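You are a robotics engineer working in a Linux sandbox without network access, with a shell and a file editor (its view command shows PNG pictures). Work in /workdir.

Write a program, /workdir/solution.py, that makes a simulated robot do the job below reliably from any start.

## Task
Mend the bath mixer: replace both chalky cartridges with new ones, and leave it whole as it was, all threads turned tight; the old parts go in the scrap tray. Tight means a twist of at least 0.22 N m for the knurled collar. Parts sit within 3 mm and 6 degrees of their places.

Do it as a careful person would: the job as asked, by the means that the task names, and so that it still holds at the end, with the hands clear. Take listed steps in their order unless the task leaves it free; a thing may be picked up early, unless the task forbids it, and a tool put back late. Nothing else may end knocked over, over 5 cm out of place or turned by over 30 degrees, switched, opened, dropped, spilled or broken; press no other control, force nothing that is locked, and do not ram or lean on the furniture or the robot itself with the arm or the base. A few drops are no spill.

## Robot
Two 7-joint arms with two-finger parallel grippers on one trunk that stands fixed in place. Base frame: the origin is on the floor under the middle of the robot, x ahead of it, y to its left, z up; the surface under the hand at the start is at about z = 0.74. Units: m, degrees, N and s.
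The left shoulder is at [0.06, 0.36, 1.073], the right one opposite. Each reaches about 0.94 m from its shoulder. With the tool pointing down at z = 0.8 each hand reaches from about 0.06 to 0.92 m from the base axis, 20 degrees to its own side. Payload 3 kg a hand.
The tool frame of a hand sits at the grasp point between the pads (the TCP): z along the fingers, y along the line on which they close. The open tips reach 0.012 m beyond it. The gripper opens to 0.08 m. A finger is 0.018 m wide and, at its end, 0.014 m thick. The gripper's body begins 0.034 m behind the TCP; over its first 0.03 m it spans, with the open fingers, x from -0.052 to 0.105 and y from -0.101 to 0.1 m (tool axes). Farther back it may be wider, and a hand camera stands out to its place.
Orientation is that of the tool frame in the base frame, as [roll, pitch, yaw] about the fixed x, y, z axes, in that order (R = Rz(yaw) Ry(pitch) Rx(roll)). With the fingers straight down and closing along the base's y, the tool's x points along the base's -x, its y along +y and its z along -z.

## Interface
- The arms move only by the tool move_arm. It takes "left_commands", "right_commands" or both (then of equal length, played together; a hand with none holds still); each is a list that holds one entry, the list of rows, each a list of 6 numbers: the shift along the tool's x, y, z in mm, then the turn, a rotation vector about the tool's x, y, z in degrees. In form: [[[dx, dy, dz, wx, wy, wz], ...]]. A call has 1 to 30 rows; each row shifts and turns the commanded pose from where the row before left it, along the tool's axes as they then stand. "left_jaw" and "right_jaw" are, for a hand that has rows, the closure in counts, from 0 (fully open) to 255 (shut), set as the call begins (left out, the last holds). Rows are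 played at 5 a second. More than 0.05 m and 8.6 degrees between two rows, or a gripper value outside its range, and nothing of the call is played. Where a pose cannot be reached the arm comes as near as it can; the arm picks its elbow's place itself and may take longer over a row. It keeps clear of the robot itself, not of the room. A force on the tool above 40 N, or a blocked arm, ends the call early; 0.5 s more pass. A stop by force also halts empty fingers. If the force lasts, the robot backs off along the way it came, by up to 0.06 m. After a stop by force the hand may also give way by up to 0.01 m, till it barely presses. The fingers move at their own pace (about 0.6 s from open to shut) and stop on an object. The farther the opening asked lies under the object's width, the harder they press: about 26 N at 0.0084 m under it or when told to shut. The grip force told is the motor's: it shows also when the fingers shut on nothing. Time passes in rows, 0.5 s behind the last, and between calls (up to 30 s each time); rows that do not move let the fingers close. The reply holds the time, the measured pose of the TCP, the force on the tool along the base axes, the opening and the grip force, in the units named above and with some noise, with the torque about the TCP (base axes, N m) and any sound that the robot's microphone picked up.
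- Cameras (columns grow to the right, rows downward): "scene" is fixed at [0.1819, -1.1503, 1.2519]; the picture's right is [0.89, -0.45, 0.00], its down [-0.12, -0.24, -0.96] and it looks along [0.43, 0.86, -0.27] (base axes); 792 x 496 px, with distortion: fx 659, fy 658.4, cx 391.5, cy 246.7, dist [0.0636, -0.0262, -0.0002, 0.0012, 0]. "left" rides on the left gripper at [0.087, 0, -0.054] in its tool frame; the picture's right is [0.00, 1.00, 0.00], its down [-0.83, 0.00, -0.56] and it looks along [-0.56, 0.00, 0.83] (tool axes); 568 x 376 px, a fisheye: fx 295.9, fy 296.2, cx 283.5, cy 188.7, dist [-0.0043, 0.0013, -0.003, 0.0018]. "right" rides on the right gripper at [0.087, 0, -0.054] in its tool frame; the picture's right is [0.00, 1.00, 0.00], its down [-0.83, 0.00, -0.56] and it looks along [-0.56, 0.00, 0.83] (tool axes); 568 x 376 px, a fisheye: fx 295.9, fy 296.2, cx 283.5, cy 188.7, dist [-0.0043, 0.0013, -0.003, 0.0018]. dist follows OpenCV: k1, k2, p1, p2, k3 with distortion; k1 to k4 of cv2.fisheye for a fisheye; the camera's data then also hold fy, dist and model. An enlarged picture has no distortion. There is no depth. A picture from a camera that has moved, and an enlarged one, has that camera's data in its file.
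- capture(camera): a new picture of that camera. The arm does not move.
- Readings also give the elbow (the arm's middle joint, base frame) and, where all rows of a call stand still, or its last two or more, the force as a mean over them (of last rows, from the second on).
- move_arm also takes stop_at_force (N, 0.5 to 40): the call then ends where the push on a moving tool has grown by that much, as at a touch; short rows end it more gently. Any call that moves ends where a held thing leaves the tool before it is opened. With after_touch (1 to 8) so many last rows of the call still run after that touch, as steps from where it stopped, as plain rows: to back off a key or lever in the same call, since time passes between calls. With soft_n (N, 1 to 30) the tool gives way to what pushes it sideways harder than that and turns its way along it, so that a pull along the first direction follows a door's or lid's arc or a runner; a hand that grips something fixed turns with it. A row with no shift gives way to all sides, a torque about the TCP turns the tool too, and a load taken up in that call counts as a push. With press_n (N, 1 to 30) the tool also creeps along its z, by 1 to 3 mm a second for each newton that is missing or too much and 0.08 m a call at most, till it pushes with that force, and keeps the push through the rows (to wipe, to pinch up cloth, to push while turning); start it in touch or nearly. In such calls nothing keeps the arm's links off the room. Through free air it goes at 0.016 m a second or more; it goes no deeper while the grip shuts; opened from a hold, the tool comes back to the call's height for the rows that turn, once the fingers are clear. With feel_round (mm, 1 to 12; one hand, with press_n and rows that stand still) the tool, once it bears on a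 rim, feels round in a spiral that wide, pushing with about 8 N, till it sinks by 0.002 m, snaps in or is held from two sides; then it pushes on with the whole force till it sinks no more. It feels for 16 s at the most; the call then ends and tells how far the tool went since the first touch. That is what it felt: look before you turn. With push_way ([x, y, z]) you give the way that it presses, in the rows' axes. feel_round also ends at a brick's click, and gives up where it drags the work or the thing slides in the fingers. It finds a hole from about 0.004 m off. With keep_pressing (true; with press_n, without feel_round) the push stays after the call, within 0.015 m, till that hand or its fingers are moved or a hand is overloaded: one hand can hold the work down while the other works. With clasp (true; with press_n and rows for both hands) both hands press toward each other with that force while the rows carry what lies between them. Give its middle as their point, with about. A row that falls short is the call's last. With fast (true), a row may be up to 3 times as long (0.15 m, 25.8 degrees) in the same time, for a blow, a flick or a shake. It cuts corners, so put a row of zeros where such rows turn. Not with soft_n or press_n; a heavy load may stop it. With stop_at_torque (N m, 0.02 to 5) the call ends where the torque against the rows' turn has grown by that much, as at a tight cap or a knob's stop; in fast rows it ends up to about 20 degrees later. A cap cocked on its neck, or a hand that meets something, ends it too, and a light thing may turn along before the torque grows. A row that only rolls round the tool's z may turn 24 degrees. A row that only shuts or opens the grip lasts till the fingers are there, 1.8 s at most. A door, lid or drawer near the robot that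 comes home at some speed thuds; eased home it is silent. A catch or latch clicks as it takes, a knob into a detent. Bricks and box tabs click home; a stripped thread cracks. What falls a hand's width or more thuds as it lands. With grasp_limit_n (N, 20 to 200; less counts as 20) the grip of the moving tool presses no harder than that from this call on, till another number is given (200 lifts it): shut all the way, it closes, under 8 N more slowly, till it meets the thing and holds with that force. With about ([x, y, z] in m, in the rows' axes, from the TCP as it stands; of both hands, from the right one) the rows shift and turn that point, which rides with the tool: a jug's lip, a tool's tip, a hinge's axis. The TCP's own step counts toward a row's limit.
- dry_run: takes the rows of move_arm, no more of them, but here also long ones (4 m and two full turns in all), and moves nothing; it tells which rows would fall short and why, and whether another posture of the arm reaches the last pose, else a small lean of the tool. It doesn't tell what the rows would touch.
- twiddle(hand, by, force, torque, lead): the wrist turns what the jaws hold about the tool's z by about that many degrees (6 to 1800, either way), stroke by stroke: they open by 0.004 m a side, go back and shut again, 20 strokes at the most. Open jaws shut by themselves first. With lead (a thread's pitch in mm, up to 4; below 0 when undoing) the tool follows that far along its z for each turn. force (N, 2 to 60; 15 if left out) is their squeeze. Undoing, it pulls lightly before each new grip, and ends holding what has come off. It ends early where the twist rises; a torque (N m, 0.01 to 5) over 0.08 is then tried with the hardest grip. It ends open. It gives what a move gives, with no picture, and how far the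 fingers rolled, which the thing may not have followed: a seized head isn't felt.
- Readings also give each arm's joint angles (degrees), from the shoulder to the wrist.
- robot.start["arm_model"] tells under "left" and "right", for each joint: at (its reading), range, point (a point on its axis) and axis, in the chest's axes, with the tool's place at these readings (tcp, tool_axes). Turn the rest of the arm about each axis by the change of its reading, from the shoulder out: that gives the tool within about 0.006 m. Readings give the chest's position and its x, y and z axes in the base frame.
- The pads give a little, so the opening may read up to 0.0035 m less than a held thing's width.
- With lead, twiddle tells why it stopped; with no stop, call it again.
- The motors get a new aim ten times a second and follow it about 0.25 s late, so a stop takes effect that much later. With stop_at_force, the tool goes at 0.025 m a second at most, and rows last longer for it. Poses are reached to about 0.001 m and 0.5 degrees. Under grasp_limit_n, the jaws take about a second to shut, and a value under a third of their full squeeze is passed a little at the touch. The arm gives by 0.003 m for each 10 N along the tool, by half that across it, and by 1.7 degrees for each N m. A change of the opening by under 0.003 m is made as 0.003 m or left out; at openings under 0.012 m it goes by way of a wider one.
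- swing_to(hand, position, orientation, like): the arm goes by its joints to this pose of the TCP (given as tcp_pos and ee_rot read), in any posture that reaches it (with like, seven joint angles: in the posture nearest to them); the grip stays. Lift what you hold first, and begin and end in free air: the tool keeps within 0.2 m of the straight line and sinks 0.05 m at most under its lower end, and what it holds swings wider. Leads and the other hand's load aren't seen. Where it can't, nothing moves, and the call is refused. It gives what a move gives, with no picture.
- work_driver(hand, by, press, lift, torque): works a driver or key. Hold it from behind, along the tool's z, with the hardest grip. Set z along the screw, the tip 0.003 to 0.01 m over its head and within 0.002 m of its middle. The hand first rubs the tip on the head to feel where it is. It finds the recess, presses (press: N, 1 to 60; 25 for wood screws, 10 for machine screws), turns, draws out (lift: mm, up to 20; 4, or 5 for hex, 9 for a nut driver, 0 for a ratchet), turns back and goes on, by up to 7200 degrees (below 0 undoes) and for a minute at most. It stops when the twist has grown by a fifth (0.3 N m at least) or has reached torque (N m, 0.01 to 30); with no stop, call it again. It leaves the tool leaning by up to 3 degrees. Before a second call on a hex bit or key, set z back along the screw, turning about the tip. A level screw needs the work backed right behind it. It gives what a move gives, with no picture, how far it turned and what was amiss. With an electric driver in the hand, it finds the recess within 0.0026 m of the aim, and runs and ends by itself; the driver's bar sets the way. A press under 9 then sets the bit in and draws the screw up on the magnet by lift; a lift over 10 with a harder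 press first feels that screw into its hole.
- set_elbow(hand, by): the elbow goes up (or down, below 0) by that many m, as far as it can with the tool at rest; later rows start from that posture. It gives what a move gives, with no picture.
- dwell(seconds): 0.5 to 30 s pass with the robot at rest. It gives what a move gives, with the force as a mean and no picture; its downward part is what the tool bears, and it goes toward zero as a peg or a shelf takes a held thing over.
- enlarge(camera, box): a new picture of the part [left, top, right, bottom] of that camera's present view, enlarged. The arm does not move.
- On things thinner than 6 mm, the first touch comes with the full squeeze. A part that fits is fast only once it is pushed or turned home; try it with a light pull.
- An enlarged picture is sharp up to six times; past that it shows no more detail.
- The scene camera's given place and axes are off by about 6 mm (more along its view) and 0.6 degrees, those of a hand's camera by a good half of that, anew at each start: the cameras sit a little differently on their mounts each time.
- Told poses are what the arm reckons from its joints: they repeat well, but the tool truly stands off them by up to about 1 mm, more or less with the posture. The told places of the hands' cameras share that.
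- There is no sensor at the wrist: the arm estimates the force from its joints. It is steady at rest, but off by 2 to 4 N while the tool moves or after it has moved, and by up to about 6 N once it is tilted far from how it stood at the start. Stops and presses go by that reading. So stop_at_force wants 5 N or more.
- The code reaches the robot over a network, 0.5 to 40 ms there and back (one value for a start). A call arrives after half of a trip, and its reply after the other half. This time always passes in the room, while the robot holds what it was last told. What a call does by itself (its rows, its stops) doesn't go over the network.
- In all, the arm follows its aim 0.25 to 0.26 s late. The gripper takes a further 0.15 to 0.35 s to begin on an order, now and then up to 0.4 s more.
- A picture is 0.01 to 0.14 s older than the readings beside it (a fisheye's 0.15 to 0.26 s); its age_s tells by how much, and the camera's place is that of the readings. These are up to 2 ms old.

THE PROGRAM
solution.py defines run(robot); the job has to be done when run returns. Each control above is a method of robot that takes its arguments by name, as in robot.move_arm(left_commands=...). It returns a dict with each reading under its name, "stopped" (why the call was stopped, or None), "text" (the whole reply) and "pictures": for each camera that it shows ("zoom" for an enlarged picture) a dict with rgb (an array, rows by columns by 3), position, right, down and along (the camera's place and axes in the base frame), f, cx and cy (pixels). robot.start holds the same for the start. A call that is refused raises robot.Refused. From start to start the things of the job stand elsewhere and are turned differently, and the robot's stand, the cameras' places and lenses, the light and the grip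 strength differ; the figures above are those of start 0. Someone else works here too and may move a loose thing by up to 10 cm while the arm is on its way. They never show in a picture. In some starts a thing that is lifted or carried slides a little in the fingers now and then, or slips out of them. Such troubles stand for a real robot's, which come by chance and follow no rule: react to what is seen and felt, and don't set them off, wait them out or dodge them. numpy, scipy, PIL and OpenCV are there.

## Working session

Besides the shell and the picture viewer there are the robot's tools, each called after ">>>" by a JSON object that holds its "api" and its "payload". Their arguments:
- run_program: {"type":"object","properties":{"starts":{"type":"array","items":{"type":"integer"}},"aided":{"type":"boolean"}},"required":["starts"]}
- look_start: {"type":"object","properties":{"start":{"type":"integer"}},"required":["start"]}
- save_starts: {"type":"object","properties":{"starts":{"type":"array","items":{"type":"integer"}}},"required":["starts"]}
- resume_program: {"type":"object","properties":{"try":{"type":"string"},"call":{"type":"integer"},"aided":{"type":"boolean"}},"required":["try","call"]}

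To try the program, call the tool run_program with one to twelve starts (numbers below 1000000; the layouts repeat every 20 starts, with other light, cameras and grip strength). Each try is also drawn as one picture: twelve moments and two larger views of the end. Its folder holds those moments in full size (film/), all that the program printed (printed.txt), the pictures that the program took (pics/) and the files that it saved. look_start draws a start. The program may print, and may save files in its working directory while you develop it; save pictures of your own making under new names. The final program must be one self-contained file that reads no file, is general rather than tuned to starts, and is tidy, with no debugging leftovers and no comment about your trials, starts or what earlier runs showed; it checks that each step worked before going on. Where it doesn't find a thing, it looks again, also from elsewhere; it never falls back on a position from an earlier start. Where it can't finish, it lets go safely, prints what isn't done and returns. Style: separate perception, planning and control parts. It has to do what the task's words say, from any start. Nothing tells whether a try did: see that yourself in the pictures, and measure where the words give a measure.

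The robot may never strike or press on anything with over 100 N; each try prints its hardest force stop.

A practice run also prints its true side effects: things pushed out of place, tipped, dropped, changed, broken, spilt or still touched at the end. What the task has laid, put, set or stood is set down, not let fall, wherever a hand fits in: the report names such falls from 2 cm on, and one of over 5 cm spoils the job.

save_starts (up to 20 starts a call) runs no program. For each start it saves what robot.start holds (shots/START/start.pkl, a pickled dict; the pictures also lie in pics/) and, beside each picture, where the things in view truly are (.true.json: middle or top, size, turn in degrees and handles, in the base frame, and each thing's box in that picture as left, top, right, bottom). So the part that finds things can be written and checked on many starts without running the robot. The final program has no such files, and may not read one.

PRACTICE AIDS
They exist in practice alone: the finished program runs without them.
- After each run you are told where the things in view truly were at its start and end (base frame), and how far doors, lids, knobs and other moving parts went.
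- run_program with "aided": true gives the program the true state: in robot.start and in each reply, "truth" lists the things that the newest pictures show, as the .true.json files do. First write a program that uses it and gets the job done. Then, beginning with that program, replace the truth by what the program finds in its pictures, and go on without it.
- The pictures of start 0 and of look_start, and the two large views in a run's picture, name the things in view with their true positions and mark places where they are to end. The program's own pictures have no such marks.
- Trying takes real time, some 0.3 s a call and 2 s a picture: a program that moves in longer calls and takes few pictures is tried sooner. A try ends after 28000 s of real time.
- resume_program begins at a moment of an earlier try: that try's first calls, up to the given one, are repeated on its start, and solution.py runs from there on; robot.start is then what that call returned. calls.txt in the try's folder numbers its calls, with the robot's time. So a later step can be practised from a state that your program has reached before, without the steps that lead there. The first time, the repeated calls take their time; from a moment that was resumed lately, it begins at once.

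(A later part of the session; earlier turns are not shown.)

```bash
cd /workdir && sed -n '/^\[348 /,/^\[402 /p' runs/026_start13/log.txt | cut -c1-270 | grep -v "take_stock\|lost \[" | head -40; sed -n '/^\[655 /,/^\[660 /p' runs/026_start13/log.txt | cut -c1-270 | head;  sed -n '/^\[920 /,/^\[975 /p' runs/026_start13/log.txt | cut -c1-200 | grep -v "   dry" | head -20
```

```text
[348 t844]   fit106 check_grip new cartridge sup 0.71 [ 0.7908 -0.0112  0.7705] tilt 81.6 yaw 12 moved [ 0.7 -0.4  1.1] err [0.8 0.1 1.2] 0.7s
[348 t844] hand_over ['right', 'new cartridge', 'left']
[355 t857]   fit107 check_grip new cartridge sup 0.75 [ 0.455  -0.006   0.8179] tilt 54.0 yaw 67 moved [0.5 0.  0. ] err [-0.2 -0.1  1.7] 0.6s
[358 t866]    move_arm left {'stop_at_force': 9} p [0.446, 0.0275, 0.8425] [-174.8, 53.5, 112.7] F [0.1, 3.1, 1.7] T [-0.15, -0.1, -0.05] w 0.0417 g 0.1  []
[365 t875]   fit108 check_grip new cartridge sup 0.76 [ 0.4553 -0.0059  0.8168] tilt 54.3 yaw 67 moved [ 0.2 -0.1 -1.2] err [-0.1 -0.   0.5] 0.6s
[368 t882]    dry left hand would fall short: row 4, 5 (row 4: joint 1 at its end (1 is at the shoulder); short by 0.025 m and 8.0 degrees; another posture of the arm r
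[369 t882]    dry left hand would fall short: row 4, 5 (row 4: joint 1 at its end (1 is at the shoulder); short by 0.023 m and 9.0 degrees; another posture of the arm r
[370 t882]    dry left hand would fall short: row 3, 4 (row 3: joint 1 at its end (1 is at the shoulder); short by 0.024 m and 7.0 degrees; another posture of the arm r
[371 t882]    dry left hand would fall short: row 4, 5 (row 4: joint 1 at its end (1 is at the shoulder); short by 0.023 m and 11.0 degrees; another posture of the arm 
[372 t882]    dry left hand would fall short: row 3, 4 (row 3: joint 1 at its end (1 is at the shoulder); short by 0.025 m and 7.0 degrees; another posture of the arm r
[373 t882]    dry left hand would fall short: row 4, 5 (row 4: joint 1 at its end (1 is at the shoulder); short by 0.022 m and 11.0 degrees; another posture of the arm 
[375 t884]    move_arm left {} p [0.4532, 0.0247, 0.8221] [-162.5, 17.1, 151.8] F [0.5, 0.6, 1.0] T [-0.15, 0.09, 0.02] w 0.0172 g 44.0  ['left hand out of reach, approached as far as the arm can: row 10 (row 10: joint 1, 6 at its end (1 is at the shoulder); short by 0.
[376 t885]    move_arm left {} p [0.453, 0.0255, 0.8227] [-162.5, 17.1, 152.3] F [0.0, 0.0, 1.0] T [-0.11, -0.02, -0.12] w 0.0172 g 43.8  ['left hand out of reach, approached as far as the arm can: row 1 (row 1: joint 1, 6 at its end (1 is at the shoulder); short by 0.0
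[377 t885]   fit109 check_grip new cartridge sup 0.78 [0.455  0.0098 0.7826] tilt 22.1 yaw 121 moved [-2.4  1.2 -1. ] err [-0.1 -0.3  0.2] 0.6s
[378 t885] stand ['left', 'new cartridge']
[379 t887]    move_arm left {} p [0.4526, 0.0266, 0.8223] [-162.9, 16.7, 152.6] F [0.2, -0.2, 0.7] T [-0.03, -0.11, -0.06] w 0.0172 g 44.1  ['left hand out of reach, approached as far as the arm can: row 1 (row 1: joint 1, 6 at its end (1 is at the shoulder); short by 0
[379 t887] PRINT Trying again, as the left hand fell short.
[380 t887]   fit110 check_grip new cartridge sup 0.78 [0.4547 0.0111 0.782 ] tilt 21.6 yaw 121 moved [ 0.1 -0.3  0. ] err [-0.4 -0.4 -0.2] 0.6s
[381 t887]    dry left hand would fall short: row 2, 3 (row 2: joint 1, 6 at its end (1 is at the shoulder); short by 0.243 m and 37.0 degrees; another posture of the a
[382 t887]    dry left hand would fall short: row 2, 3, 4 (row 2: joint 1, 6 at its end (1 is at the shoulder); short by 0.119 m and 24.0 degrees; another posture of th
[383 t887]    dry left hand would fall short: row 2, 3 (row 2: joint 1, 6 at its end (1 is at the shoulder); short by 0.243 m and 26.0 degrees; another posture of the a
[384 t887]    dry left hand would fall short: row 2, 3, 4 (row 2: joint 1, 6 at its end (1 is at the shoulder); short by 0.119 m and 31.0 degrees; another posture of th
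[385 t887]    dry left hand would fall short: row 2, 3 (row 2: joint 1, 6 at its end (1 is at the shoulder); short by 0.244 m and 21.0 degrees; another posture of the a
[386 t887]    dry left hand would fall short: row 2, 3, 4 (row 2: joint 1, 6 at its end (1 is at the shoulder); short by 0.119 m and 37.0 degrees; another posture of th
[387 t887]    dry left hand would fall short: row 2, 3 (row 2: joint 1, 6 at its end (1 is at the shoulder); short by 0.014 m and 36.0 degrees; another posture of the a
[388 t887]    dry left hand would fall short: row 2, 3, 4 (row 2: joint 1, 6 at its end (1 is at the shoulder); short by 0.008 m and 23.0 degrees; another posture of th
[389 t887]    dry left hand would fall short: row 2, 3 (row 2: joint 1, 6 at its end (1 is at the shoulder); short by 0.014 m and 26.0 degrees; another posture of the a
[390 t887]    dry left hand would fall short: row 2, 3 (row 2: joint 1, 6 at its end (1 is at the shoulder); short by 0.057 m and 36.0 degrees; another posture of the a
[391 t887]    dry left hand would fall short: row 2, 3, 4 (row 2: joint 1, 6 at its end (1 is at the shoulder); short by 0.007 m and 30.0 degrees; another posture of th
[392 t887]    dry left hand would fall short: row 2, 3 (row 2: joint 1, 6 at its end (1 is at the shoulder); short by 0.014 m and 21.0 degrees; another posture of the a
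[392 t887] hand_over ['left', 'new cartridge', 'right']
[392 t887] lay_down ['left', 'new cartridge']
[395 t900]    move_arm left {'stop_at_force': 6} p [0.4497, 0.294, 0.7838] [179.8, -0.2, -179.8] F [0.3, 1.3, 1.1] T [-0.33, -0.05, -0.08] w 0.0172 g 44.0 STOP ['stopped in row 17 (left hand): force']
[396 t901] release ['left', 'new cartridge']
[399 t906]    move_arm left {'left_jaw': 77} p [0.4484, 0.2947, 0.8235] [-179.8, 0.4, -179.8] F [1.5, 1.7, 0.9] T [-0.32, 0.16, -0.07] w 0.0562 g 0.0  ['left hand out of reach, approached as far as the arm can: row 1 (row 1: joint 1, 6 at its end (1 is at the shoulder);
[399 t906] PRINT Trying again, as the left hand fell short.
[399 t906] plan ['new cartridge']
[400 t906]    dry left hand would fall short: row 1, 2, 3, 4, 5, 6 (row 1: joint 1, 6 at its end (1 is at the shoulder); short by 0.099 m and 1.0 degrees; another postu
[401 t906]    dry left hand would fall short: row 1, 2, 3, 4, 5, 6 (row 1: joint 1, 6 at its end (1 is at the shoulder); short by 0.099 m and 1.0 degrees; another postu
[402 t906]    dry left hand would fall short: row 1, 2, 3, 4, 5, 6 (row 1: joint 1, 6 at its end (1 is at the shoulder); short by 0.099 m and 13.0 degrees; another post
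[655 t1010]    dry right hand would fall short: row 2, 3, 4, 5 (row 2: the arm would meet the other arm; short by 0.047 m and 1.0 degrees; another posture of the arm rea
[656 t1010]    -> left [0.4482 0.2912 0.7726] yaw -5 lean 22 None 0.042 None
[656 t1010] pick ['new cartridge']
[657 t1042]    move_arm left {'left_jaw': 0} p [0.4389, 0.3282, 0.969] [169.8, 16.0, 175.7] F [1.4, 1.3, -0.3] T [-0.31, 0.31, -0.2] w 0.08 g 0.0  ['left hand out of reach, approached as far as the arm can: row 5 (row 5: joint 5, 6 at its end (1 is at the shoulder); sho
[657 t1042] PRINT Trying again, as the left hand fell short.
[657 t1042] plan ['new cartridge']
[658 t1042]    dry left hand would fall short: row 1, 2, 3, 4, 5, 6 (row 1: joint 5, 6 at its end (1 is at the shoulder); short by 0.049 m and 25.0 degrees; another post
[659 t1042]    dry left hand would fall short: row 1, 2, 3, 4, 5, 6 (row 1: joint 5, 6 at its end (1 is at the shoulder); short by 0.049 m and 25.0 degrees; another post
[660 t1042]    dry left hand would fall short: row 1, 2, 3, 4, 5, 6 (row 1: joint 5, 6 at its end (1 is at the shoulder); short by 0.049 m and 37.0 degrees; another post
```

```bash
cd /workdir && ls && wc -l src/*.py && cat build.sh && ls runs | tail -30
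```

```text
build.sh
dev
exp
pics
runs
shots
solution.py
src
src_bak_020
src_bak_023
start0
tmp
    27 src/00_head.py
   210 src/10_geometry.py
    98 src/15_shapes.py
   246 src/20_view.py
   449 src/30_world.py
   393 src/40_planning.py
   119 src/50_control.py
   538 src/60_job.py
  2080 total
#!/bin/bash
cd /workdir
if [ "$1" = dev ]; then cat src/*.py dev/debug.py $2 > solution.py; else cat src/*.py > solution.py; fi
python3 -c "import runpy;runpy.run_path('solution.py')" && wc -l solution.py
018_start2
019_start2
020_start2
021_start0
021_start1
021_start10
021_start11
021_start17
021_start2
021_start4
021_start5
021_start6
021_start7
021_start8
021_start9
022_start3
023_start1
023_start12
023_start13
023_start14
023_start4
023_start5
024_start14
025_start14
026_start1
026_start12
026_start13
026_start14
026_start15
026_start18
```

```bash
cd /workdir && cat src/00_head.py src/10_geometry.py src/15_shapes.py
```

```text
"""Mend the bath mixer: swap both chalky cartridges for new ones.

Each hand serves the tap on its own side.  It takes off the handle and the collar and parks them on
the table, pulls the old cartridge for the scrap tray, and builds the tap up again round a new one.
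What one hand cannot reach, the other passes to it by way of the table.

The file has five parts: geometry, perception, planning, control and the job itself.
Lengths are in metres unless a name or a comment says mm; angles are in degrees.
"""
import contextlib
import functools
import heapq
import itertools
from dataclasses import dataclass

import cv2
import numpy as np
from scipy.optimize import least_squares
from scipy.spatial.transform import Rotation

MM = 0.001
UP = np.array([0.0, 0.0, 1.0])


class Trouble(Exception):
    """A step did not work out."""


# ======================================================================================================
# Geometry: poses, solids, and the shapes of the things
# ======================================================================================================

def pose(position=(0, 0, 0), rotation=np.eye(3)):
    matrix = np.eye(4)
    matrix[:3, :3], matrix[:3, 3] = rotation, position
    return matrix


def turn(axis, degrees):
    return Rotation.from_euler(axis, degrees, degrees=True).as_matrix()


def apply(matrix, points):
    return np.asarray(points) @ matrix[:3, :3].T + matrix[:3, 3]


def inverse(matrix):
    return pose(-matrix[:3, :3].T @ matrix[:3, 3], matrix[:3, :3].T)


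def shifted(matrix, offset):
    return pose(matrix[:3, 3] + offset, matrix[:3, :3])


def lifted(matrix, height):
    return shifted(matrix, UP * height)


def spun(matrix, degrees):
    """The pose turned about its own z axis."""
    return matrix @ pose(rotation=turn("z", degrees))


def swivelled(matrix, point, degrees, axis=UP):
    """The pose turned about a line through a point."""
    return pose(point, Rotation.from_rotvec(axis * degrees, degrees=True).as_matrix()) @ shifted(matrix, -point)


def backed(tool, distance):
    """The pose drawn back along its own z axis."""
    return tool @ pose(-UP * distance)


def turn_onto(start, end):
    """The least turn that takes one direction into another."""
    return Rotation.align_vectors([end], [start])[0].as_matrix()


def nudge(step):
    """A small motion, given as three shifts in mm and a rotation vector."""
    return pose(np.asarray(step[:3]) * MM, Rotation.from_rotvec(step[3:], degrees=True).as_matrix())


def unit(vectors):
    return vectors / (np.linalg.norm(vectors, axis=-1, keepdims=True) + 1e-12)


def wrap(degrees, period=360.0):
    return (degrees + period / 2) % period - period / 2


def heading(vector):
    return float(np.degrees(np.arctan2(vector[1], vector[0])))


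def angle_between(a, b):
    return float(np.degrees(np.arctan2(np.linalg.norm(np.cross(a, b)), np.dot(a, b))))


def level_distance(a, b):
    return float(np.linalg.norm(np.subtract(a[:2], b[:2])))


def lattice(*axes):
    return np.stack(np.meshgrid(*axes, indexing="ij"), -1).reshape(-1, len(axes))


class Lathe:
    """A solid turned about its z axis.  Outside and bore are lists of (radius, height) in mm."""

    def __init__(self, outside, bore=(), place=np.eye(4), rims=None, flanks=True):
        self.outside = np.array(outside, float) * MM
        self.bore = np.array(bore, float).reshape(-1, 2) * MM
        self.place, self.flanks = place, flanks
        self.rims = np.vstack([self.outside, self.bore]) if rims is None else np.reshape(rims, (-1, 2)) * MM

    @staticmethod
    def _radius_at(profile, height):
        rising = profile[:, 1] + 1e-7 * np.arange(len(profile))
        return np.interp(height, rising, profile[:, 0], left=-1.0, right=-1.0)

    def contains(self, points, skin):
        local = apply(inverse(self.place), points)
        radius, height = np.hypot(local[..., 0], local[..., 1]), local[..., 2]
        inside = np.ones(radius.shape, bool)
        for level in (height - skin, height + skin):
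            inside &= radius < self._radius_at(self.outside, level) - skin
            if len(self.bore):
                inside &= radius > self._radius_at(self.bore, level) + skin
        return inside

    def distance(self, points):
        """Distance to the stack of cylinders that encloses the solid."""
        local = apply(inverse(self.place), points)
        radius, height = np.hypot(local[..., 0], local[..., 1]), local[..., 2]
        nearest = np.full(radius.shape, np.inf)
        for (r0, h0), (r1, h1) in zip(self.outside, self.outside[1:]):
            if h1 > h0:
                across, along = radius - max(r0, r1), np.maximum(h0 - height, height - h1)
                outside = np.hypot(np.maximum(across, 0), np.maximum(along, 0))
                nearest = np.minimum(nearest, outside + np.minimum(np.maximum(across, along), 0))
        return nearest

    def edges(self, eye, spacing):
        """Points and tangents along the rims, and along the flanks as seen from the eye."""
        points, tangents = [np.zeros((0, 3))], [np.zeros((0, 3))]
        for radius, height in self.rims:
            angles = np.linspace(0, 2 * np.pi, max(8, int(2 * np.pi * radius / spacing)), endpoint=False)
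            points.append(np.c_[radius * np.cos(angles), radius * np.sin(angles), np.full(len(angles), height)])
            tangents.append(np.c_[-np.sin(angles), np.cos(angles), np.zeros(len(angles))])
        eye = apply(inverse(self.place), eye)
        for (r0, h0), (r1, h1) in zip(self.outside, self.outside[1:]):
            if not self.flanks or h1 - h0 < 2 * MM:
                continue
            grazing = (r0 + (r1 - r0) / (h1 - h0) * (eye[2] - h0)) / (np.hypot(eye[0], eye[1]) + 1e-9)
            if abs(grazing) >= 1:
                continue
            count = max(1, int((h1 - h0) / spacing))
            share = ((np.arange(count) + 0.5) / count)[:, None]
            for side in (1, -1):
                angle = np.arctan2(eye[1], eye[0]) + side * np.arccos(grazing)
                low, high = (np.array([r * np.cos(angle), r * np.sin(angle), h]) for r, h in ((r0, h0), (r1, h1)))
                points.append(low + share * (high - low))
                tangents.append(np.tile(unit(high - low), (count, 1)))
        return apply(self.place, np.vstack(points)), np.vstack(tangents) @ self.place[:3, :3].T

    @functools.cache
    def skins(self, spacing):
        """Points on the outside, in one array for each solid."""
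        rings = []
        for start, end in zip(self.outside, self.outside[1:]):
            for radius, height in np.linspace(start, end, 2 + int(np.linalg.norm(end - start) / spacing)):
                angles = np.linspace(0, 2 * np.pi, max(8, int(2 * np.pi * radius / spacing)), endpoint=False)
                rings.append(np.c_[radius * np.cos(angles), radius * np.sin(angles), np.full(len(angles), height)])
        return [apply(self.place, np.unique(np.vstack(rings), axis=0))]


class Box:
    """A box between two corners, given in mm, with its upright edges rounded by `corner` mm."""

    def __init__(self, low, high, place=np.eye(4), corner=0.0):
        low, high = np.array(low) * MM, np.array(high) * MM
        self.half, self.corner = (high - low) / 2, corner * MM
        self.place = place @ pose((low + high) / 2)

    def distance(self, points):
        gap = np.abs(apply(inverse(self.place), points)) - self.half + [self.corner, self.corner, 0]
        across = (np.hypot(np.maximum(gap[..., 0], 0), np.maximum(gap[..., 1], 0))
                  + np.minimum(np.maximum(gap[..., 0], gap[..., 1]), 0) - self.corner)
        along = gap[..., 2]
        return np.hypot(np.maximum(across, 0), np.maximum(along, 0)) + np.minimum(np.maximum(across, along), 0)

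    def contains(self, points, skin):
        return self.distance(points) < -skin

    def edges(self, eye, spacing):
        """Points and tangents along the straight edges of the top and the bottom."""
        points, tangents = [], []
        for along, side, level in itertools.product((0, 1), (-1, 1), (-1, 1)):
            length = self.half[along] - self.corner
            line = np.tile(self.half * [side, side, level], (max(2, int(2 * length / spacing)), 1))
            line[:, along] = np.linspace(-length, length, len(line) + 2)[1:-1]
            points.append(line)
            tangents.append(np.tile(np.eye(3)[along], (len(line), 1)))
        return apply(self.place, np.vstack(points)), np.vstack(tangents) @ self.place[:3, :3].T

    @functools.cache
    def skins(self, spacing):
        grid = lattice(*(np.linspace(-half, half, 2 + int(2 * half / spacing)) for half in self.half))
        return [apply(self.place, grid[np.isclose(np.abs(grid), self.half).any(axis=1)])]


@dataclass
class Body:
    """Solids, or other bodies, at a pose."""
    solids: tuple
    place: np.ndarray

    def contains(self, points, skin):
        local = apply(inverse(self.place), points)
        return np.any([solid.contains(local, skin) for solid in self.solids], axis=0)

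    def distance(self, points):
        local = apply(inverse(self.place), points)
        return np.min([solid.distance(local) for solid in self.solids], axis=0)

    def skins(self, spacing):
        return [apply(self.place, skin) for solid in self.solids for skin in solid.skins(spacing)]

    def skin(self, spacing=5 * MM):
        return np.vstack(self.skins(spacing))

    def edges(self, eye, spacing):
        found = [solid.edges(apply(inverse(self.place), eye), spacing) for solid in self.solids]
        points, tangents = (np.vstack(part) for part in zip(*found))
        return apply(self.place, points), tangents @ self.place[:3, :3].T



def rod(start, end, radius):
    """A round bar between two points, all in mm."""
    along = np.subtract(end, start)
    place = pose(np.array(start) * MM, turn_onto(UP, along))
    return Lathe([(radius, 0), (radius, np.linalg.norm(along))], place=place, rims=[])


# The loose parts have their origin in the middle of their underside.
CARTRIDGE = (Lathe([(9.5, 0), (9.5, 24), (13.5, 24), (13.5, 27.3), (12.9, 27.9), (9, 27.9), (9, 44.9), (8, 45.9),
                    (4, 45.9), (4, 63), (3, 64)],
                   rims=[(9.5, 0), (9.5, 3.5), (13.5, 24), (13.5, 27.3), (9, 27.9), (9, 44.9), (8, 45.9), (4, 45.9),
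                         (4, 63), (3, 64)]),)
COLLAR = (Lathe([(19.35, 0), (20.1, 0.75), (20.1, 18), (19.1, 19)],
                [(16.7, 0), (15.5, 1.25), (15.5, 16), (10.6, 16), (9.4, 17.2), (9.4, 18.5), (9.9, 19)],
                rims=[(19.35, 0), (16.7, 0), (15.5, 1.25), (20.1, 0.75), (10.6, 16), (9.4, 17.2), (20.1, 18),
                      (19.1, 19), (9.9, 19)]),)
HANDLE = (Lathe([(12.5, 0), (12.5, 28.4), (11, 29.9), (11, 32), (9, 33)],
                rims=[(5.65, 0), (12.5, 0), (12.5, 28.4), (11, 29.9), (9, 33)]),
          *(Lathe([(4.5, 11), (6.25, 26.4), (3.6, 28.5)], rims=[(3.6, 28.5)],
                  place=pose(UP * 21.9 * MM, turn("z", angle) @ turn("y", 90))) for angle in (0, 90, 180, 270)))

# The fixtures have their origin on the table.  The mixer's y axis points to the hot tap, its spout along -x.
PILLAR = (Lathe([(28.2, 20), (21.1, 26.1), (21.1, 67.6), (20.1, 68.6), (15.15, 68.6), (15.15, 82.9), (14.1, 84)],
                [(10.2, 60), (10.2, 82.75), (11.45, 84)],
                rims=[(28.2, 20), (21.1, 26.1), (21.2, 59.25), (21.2, 65.25), (20.1, 68.6), (15.15, 82.9), (14.1, 84),
                      (10.2, 82.75), (11.45, 84)]),)
BOARD = (Box((-50, -128, 0), (50, 128, 20)),)
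PIPES = (rod((0, -56, 47), (0, 56, 47), 17), rod((-12, 0, 52), (-78, 0, 68), 10.5),
         rod((-76, 0, 69), (-102, 0, 60), 10.5), rod((-100, 0, 64), (-107, 0, 35), 10.5))
TAP_SPACING = 0.150
TRAY = (Box((-60, -65, 0), (60, 65, 25), corner=12),)
TRAY_FLOOR = 4 * MM
HOLLOW_TRAY = (Box((-60, -65, 0), (60, 65, 4)),
               *(Box((-60, y - 2, 0), (60, y + 2, 25)) for y in (-63, 63)),
               *(Box((x - 2, -65, 0), (x + 2, 65, 25)) for x in (-58, 58)))
BLOCK = (Box((-55, -25, 0), (55, 25, 18)),)
LEAFLET = (Box((0, -210, -1), (298, 210, 0), place=pose(rotation=turn("y", -63))),)
LEAFLET_STAND = (Box((105, -210, 0), (195, 210, 190)),)
STRAY = (Lathe([(25, 0), (25, 65)]),)

# The hand, in the tool frame; a finger has its pad in the plane y = 0.
FINGER = (Box((-9.5, 0, -10), (9.5, 14, 12)), Box((-10.5, 4, -22), (10.5, 21, -8)), Box((-11, 10, -36), (11, 27, -18)))
PALM = (Box((-21, -102, -58), (21, 102, -34)),)
WRIST = (Box((-26, -103, -72), (26, 103, -56)), Box((-33, -103, -135), (33, 103, -70)),
         Box((-53, -15, -78), (-20, 15, -45)), Box((77, -14, -85), (105, 14, -51)),
         rod((25, 0, -100), (88, 0, -68), 8), rod((0, 0, -100), (0, 0, -320), 55))
JOINT = (Lathe([(0, -75), (38, -65), (65, -38), (75, 0)]),)    # the lower half of a ball round the wrist's middle


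def jaws(opening):
    return (*PALM, *(Body(FINGER, spun(np.eye(4), side) @ pose((0, opening / 2, 0))) for side in (0, 180)))


@dataclass(frozen=True)
class Grasp:
    height: float          # of the point on the part's axis that comes between the pads
    width: float           # of the part there
    beyond: float = 0.0    # how far beyond the TCP that point lies


@dataclass(frozen=True, eq=False)
class Kind:
    """What is known of one kind of thing.  Heights are those of its underside."""
    solids: tuple
    height: float
    period: float = 0.0    # it looks the same again after this turn about its axis; 0 if it is round
    marks: tuple = ()      # solids whose outside shows its colour
    falls: tuple = ()      # the tilts at which it may come to lie
    settles: tuple = ()    # tilts from which it surely sinks upright by itself
    grasps: tuple = ()     # the first is the one to fit it by
    low_grasps: tuple = () # further ones, for when it lies
    ends: tuple = ()       # the heights near its ends at which the fingers still get a hold of it
    entry: float = 0.0     # the height on a tap at which a narrow fit begins,
    rest: float = 0.0      # the one down to which it is pushed,
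    seat: float = 0.0      # and the one at which it belongs
    push: float = 0.0      # in N

    def resting(self, position, yaw=0.0, tilt=0.0):
        """Its pose with its middle straight over that point of a level surface, on which it rests."""
        rotation = turn("z", yaw) @ turn("y", tilt) @ turn("z", self.period / 2 if tilt else 0)
        lowest = Body(self.solids, pose(rotation=rotation)).skin()[:, 2].min()
        return pose(position - rotation[:, 2] * [1, 1, 0] * self.height / 2 - UP * lowest, rotation)


CARTRIDGES = Kind(CARTRIDGE, 64 * MM, marks=(Lathe([(9.6, 6), (9.6, 22)]), Lathe([(9.2, 30), (9.2, 44)])),
                  falls=(81, 90, 104), grasps=(Grasp(42.5 * MM, 18 * MM), Grasp(59.5 * MM, 8 * MM)),
                  low_grasps=(Grasp(12 * MM, 19 * MM),), ends=(2 * MM, 60 * MM),
                  entry=84 * MM, rest=60 * MM, seat=60 * MM, push=27)
COLLARS = Kind(COLLAR, 19 * MM, falls=(180, 90), settles=(20, 35), grasps=(Grasp(13 * MM, 40 * MM, 7.5 * MM),),
               entry=90 * MM, rest=77.5 * MM, seat=71.5 * MM, push=7)
HANDLES = Kind(HANDLE, 33 * MM, period=90, marks=(Lathe([(2, 33.2), (7, 33.2)]),),
               falls=(180, 59, 155), settles=(15,), grasps=(Grasp(20 * MM, 31 * MM),),
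               entry=124 * MM, rest=106 * MM, seat=106 * MM, push=18)
PILLARS = Kind(PILLAR, 84 * MM)
TRAYS = Kind(TRAY, 25 * MM, period=180, marks=(Box((-40, -40, 25.2), (40, 40, 25.4)),))
BLOCKS = Kind(BLOCK, 18 * MM, period=180, marks=(Box((-50, -20, 18.2), (50, 20, 18.4)),))
```

```bash
cd /workdir && cat src/20_view.py
```

```text
# ======================================================================================================
# Perception: pictures, and shapes fitted to their edges
# ======================================================================================================

class View:
    """A picture and its camera.  `mount` turns the camera's told pose into its true one."""

    def __init__(self, picture, mount=np.eye(4)):
        self.rgb = np.ascontiguousarray(picture["rgb"][..., :3])
        axes = np.array([picture["right"], picture["down"], picture["along"]], float).T
        self.told = pose(picture["position"], Rotation.from_matrix(axes).as_matrix())
        self.place = self.told @ mount
        self.focal = np.array([picture["f"], picture.get("fy", picture["f"])], float)
        self.centre = np.array([picture["cx"], picture["cy"]], float)
        self.fisheye = np.array(picture["dist"], float) if picture.get("model") == "fisheye" else None
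        self.size = np.array(self.rgb.shape[1::-1])
        self._maps = {}

    @property
    def eye(self):
        return self.place[:3, 3]

    def project(self, points, camera=None):
        local = apply(inverse(self.place if camera is None else camera), points)
        if self.fisheye is None:
            return local[..., :2] / np.maximum(local[..., 2:], 1e-6) * self.focal + self.centre
        radius = np.hypot(local[..., :1], local[..., 1:2]) + 1e-12
        angle = np.arctan2(radius, local[..., 2:])
        angle = angle * np.polyval([*self.fisheye[::-1], 1.0], np.minimum(angle, 1.3) ** 2)
        return local[..., :2] * (angle / radius) * self.focal + self.centre

    def rays(self, pixels):
        flat = (np.asarray(pixels, float) - self.centre) / self.focal
        if self.fisheye is None:
            return unit(np.concatenate([flat, np.ones_like(flat[..., :1])], -1)) @ self.place[:3, :3].T
        bent = angle = np.linalg.norm(flat, axis=-1, keepdims=True)
        for _ in range(4):
            angle = bent / np.polyval([*self.fisheye[::-1], 1.0], angle ** 2)
        return np.concatenate([unit(flat) * np.sin(angle), np.cos(angle)], -1) @ self.place[:3, :3].T

    def on_level(self, pixels, height):
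        """Where the pixels' rays meet the level plane at that height."""
        rays = self.rays(pixels)
        return self.eye + rays * ((height - self.eye[2]) / np.minimum(rays[..., 2:], -1e-3))

    def shows(self, pixels, margin=2):
        return ((pixels >= margin) & (pixels <= self.size - 1 - margin)).all(axis=-1)

    def pixel_size(self, point):
        """How many metres one pixel spans at that point."""
        return float(np.linalg.norm(point - self.eye) / self.focal[0])

    def sample(self, image, pixels):
        shape = np.shape(pixels)[:-1] + image.shape[2:]
        if not len(pixels):
            return np.zeros(shape)
        grid = np.asarray(pixels, np.float32).reshape(len(pixels), -1, 2)
        return cv2.remap(image, grid, None, cv2.INTER_LINEAR, borderMode=cv2.BORDER_REPLICATE).reshape(shape)

    def smooth(self):
        return cv2.GaussianBlur(self.rgb.astype(np.float32), (0, 0), 0.7 if self.fisheye is not None else 1.0)

    def tones(self):
        """For each pixel the logarithms of red over green, of blue over green, and of green."""
        red, green, blue = cv2.split(np.log(self.smooth + 8))
        return cv2.merge([red - green, blue - green, green])

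    def slopes(self):
        """The picture's slopes along x and y, colour by colour, relative to its brightness."""
        scale = 0.125 * 150.0 / max(float(np.percentile(self.smooth, 60)), 40.0)
        return [cv2.Sobel(self.smooth, cv2.CV_32F, *order, scale=scale) for order in ((1, 0), (0, 1))]

    def pixels(self):
        return np.stack(np.meshgrid(*map(np.arange, self.size)), -1)

    def silhouette(self, bodies, grow=0):
        """The pixels that the bodies cover, and those within `grow` pixels of them."""
        mask = np.zeros(self.rgb.shape[:2], np.uint8)
        for body in bodies:
            for skin in body.skins(12 * MM):
                skin = skin[(skin - self.eye) @ self.place[:3, 2] > 0.01]
                if len(skin):
                    cv2.fillConvexPoly(mask, cv2.convexHull(np.round(self.project(skin)).astype(np.int32)), 1)
        return cv2.dilate(mask, disc(grow)) > 0

    def slope_across(self, pixels, normals):
        """The strength of an edge at these pixels that runs square to the normals."""
        along_x, along_y = (self.sample(slope, pixels) for slope in self.slopes)
        across = np.linalg.norm(along_x * normals[..., :1] + along_y * normals[..., 1:], axis=-1)
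        lengthwise = np.linalg.norm(along_y * normals[..., :1] - along_x * normals[..., 1:], axis=-1)
        return np.maximum(across - lengthwise, 0)

    def edge_maps(self, slack):
        """For each direction of the normal, how well an edge shows within `slack` pixels (0 to 1)."""
        if slack not in self._maps:
            if slack == 0:
                along_x, along_y = self.slopes
                xx, xy, yy = ((a * b).sum(axis=-1) for a, b in ((along_x, along_x), (along_x, along_y), (along_y, along_y)))
                angles = np.arange(EDGE_DIRECTIONS) * np.pi / EDGE_DIRECTIONS
                across = np.sqrt(np.maximum([c * c * xx + 2 * c * s * xy + s * s * yy
                                             for c, s in zip(np.cos(angles), np.sin(angles))], 0))
                strength = np.maximum(across - np.roll(across, EDGE_DIRECTIONS // 2, axis=0), 0)
                self._maps[0] = saturate(strength).astype(np.float32)
            else:
                self._maps[slack] = np.array([cv2.GaussianBlur(cv2.dilate(layer, disc(slack)), (0, 0), 0.5 * slack)
                                              for layer in self.edge_maps(0)])
        return self._maps[slack]


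EDGE_DIRECTIONS = 8
FAINT_EDGE = 4.0       # the slope, in grey levels a pixel, that counts as half an edge


def disc(radius):
    steps = np.arange(-radius, radius + 1)
    return (np.hypot(steps, steps[:, None]) < radius + 0.3).astype(np.uint8)


def saturate(strength):
    return strength ** 2 / (strength ** 2 + FAINT_EDGE ** 2)


def unhidden(points, eye, body, blockers):
    """Which of the points on the body the eye can see."""
    sights = unit(eye - points)[:, None]
    seen = ~body.contains(points[:, None] + sights * np.geomspace(0.5 * MM, 130 * MM, 36)[:, None], 0.1 * MM).any(axis=1)
    reach = np.linalg.norm(eye - points, axis=1)[:, None, None]
    steps = np.minimum(np.r_[0.3, 1, np.arange(2, 40, 2), np.arange(40, 200, 5)][:, None] * MM, reach - 0.03)
    for blocker in blockers:
        seen[seen] = ~blocker.contains((points[:, None] + sights * steps)[seen], 0.0).any(axis=1)
    return seen


class Outline:
    """The edges of a body that a view ought to show, as short pieces."""

    def __init__(self, view, body, blockers=(), spacing=6.0):
        self.view, self.place = view, body.place
        size = view.pixel_size(body.place[:3, 3])
        points, tangents = body.edges(view.eye, max(spacing * size, 0.8 * MM))
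        framed = view.shows(view.project(points))
        self.framed = framed.mean()
        points, tangents = points[framed], tangents[framed]
        seen = unhidden(points, view.eye, body, blockers)
        points, tangents = points[seen], tangents[seen]
        self.local = apply(inverse(body.place), points)
        self.pixels = view.project(points)
        self.normals = unit(view.project(points + 0.05 * MM * tangents) - self.pixels) @ [[0, 1], [-1, 0]]

    def scores(self, places, slack, most=160):
        """How well the picture bears out the outline with the body at each of these nearby poses."""
        if not len(self.local):
            return np.zeros(len(places))
        pick = np.linspace(0, len(self.local) - 1, min(most, len(self.local))).astype(int)
        angles = np.arctan2(self.normals[pick, 1], self.normals[pick, 0])
        layers = np.round(angles / np.pi * EDGE_DIRECTIONS).astype(int) % EDGE_DIRECTIONS
        points = self.local[pick] @ places[:, :3, :3].transpose(0, 2, 1) + places[:, None, :3, 3]
        pixels = np.round(self.view.project(points)).astype(int)
        columns, rows = np.clip(pixels, 0, self.view.size - 1).transpose(2, 0, 1)
        return (self.view.edge_maps(slack)[layers, rows, columns] * self.view.shows(pixels)).mean(axis=1)

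    def matches(self, spread):
        """For each piece, how far along its normal the likeliest edge lies, and how much it counts."""
        offsets = np.arange(-np.ceil(3 * spread + 1), np.ceil(3 * spread + 1) + 0.25, 0.5)
        if not len(self.local):
            return np.zeros(0), np.zeros(0)
        normals = self.normals[:, None]
        line = self.pixels[:, None] + offsets[:, None] * normals
        sideways = normals @ [[0, 1], [-1, 0]]
        strength = np.mean([self.view.slope_across(line + step * sideways, normals) for step in (-1.5, 0, 1.5)], axis=0)
        before, peak, after = strength[:, :-2], strength[:, 1:-1], strength[:, 2:]
        exact = offsets[1:-1] + 0.25 * np.clip((after - before) / np.maximum(2 * peak - before - after, 1e-6), -1, 1)
        merit = (peak >= before) * (peak > after) * saturate(peak) * np.exp(-0.5 * (exact / spread) ** 2)
        best = np.arange(len(merit)), (merit * peak ** 0.3).argmax(axis=1)
        return exact[best], merit[best]

    def support(self):
        """The share of the outline that the picture shows."""
        return float(self.matches(1.2)[1].sum() / (len(self.local) + 5))


@dataclass
class Sighting:
    place: np.ndarray
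    support: float

    @property
    def good(self):
        return self.support >= 0.45


def refine(view, body, pivot, doubt, blockers):
    """Draws the body onto the picture's edges by least squares.

    `doubt` holds the standard deviations of its shifts (mm) along and its turns about the pivot's axes.
    """
    def place(step):
        return pivot @ nudge(step) @ inverse(pivot) @ body.place

    step, doubt = np.zeros(6), np.array(doubt, float)
    for spread in (3.0, 2.0, 2.0, 1.5, 1.2, 1.0):
        outline = Outline(view, Body(body.solids, place(step)), blockers)
        offsets, weights = outline.matches(spread)
        slopes = np.array([((view.project(apply(place(step + 1e-3 * change), outline.local)) - outline.pixels)
                            * outline.normals).sum(axis=1) / 1e-3 for change in np.diag(doubt)]).T
        weights = weights / max(spread, 2.0) ** 2
        stiffness = slopes.T @ (slopes * weights[:, None]) + np.eye(6)
        step = step + np.linalg.solve(stiffness, slopes.T @ (weights * offsets) - step / doubt) * doubt
    return Sighting(place(step), Outline(view, Body(body.solids, place(step)), blockers).support())


def sweep(outline, axes, reach, step, slack, count):
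    """The best few poses on a grid of shifts round the outline's own, each with its score."""
    shifts = lattice(*(np.arange(-np.ceil(most / step), np.ceil(most / step) + 1) * step for most in reach)) @ axes.T
    places = np.tile(outline.place, (len(shifts), 1, 1))
    places[:, :3, 3] += shifts
    scores, best = outline.scores(places, slack), []
    for _ in range(count):
        index = scores.argmax()
        best.append((scores[index], places[index]))
        scores[np.linalg.norm(shifts - shifts[index], axis=1) < 1.8 * step] = 0
    return best


def fit(view, solids, guesses, reach, doubt, blockers=(), pivot=None):
    """Finds the solids in the picture, up to `reach` mm from one of the guessed poses.

    Reach and doubt go by the pivot's axes; without one, by the base's axes at the solids' origin.
    """
    axes, reach = np.eye(3) if pivot is None else pivot[:3, :3], np.array(reach) * MM
    size = view.pixel_size(guesses[0][:3, 3])
    step = max(2.5 * size, reach.max() / (16 if np.count_nonzero(reach) < 3 else 6))
    slack = int(round(0.7 * step / size))
    rough = [found for guess in guesses
             for found in sweep(Outline(view, Body(solids, guess), blockers), axes, reach, step, slack, 4)]
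    rough.sort(key=lambda found: -found[0])
    finer = [sweep(Outline(view, Body(solids, place), blockers), axes, np.minimum(reach, step), step / 3,
                   max(1, slack // 3), 1)[0] for _, place in rough[:8]]
    finer.sort(key=lambda found: -found[0])
    return max((refine(view, Body(solids, place), pose(place[:3, 3]) if pivot is None else pivot, doubt, blockers)
                for _, place in finer[:2]), key=lambda sighting: sighting.support)
```

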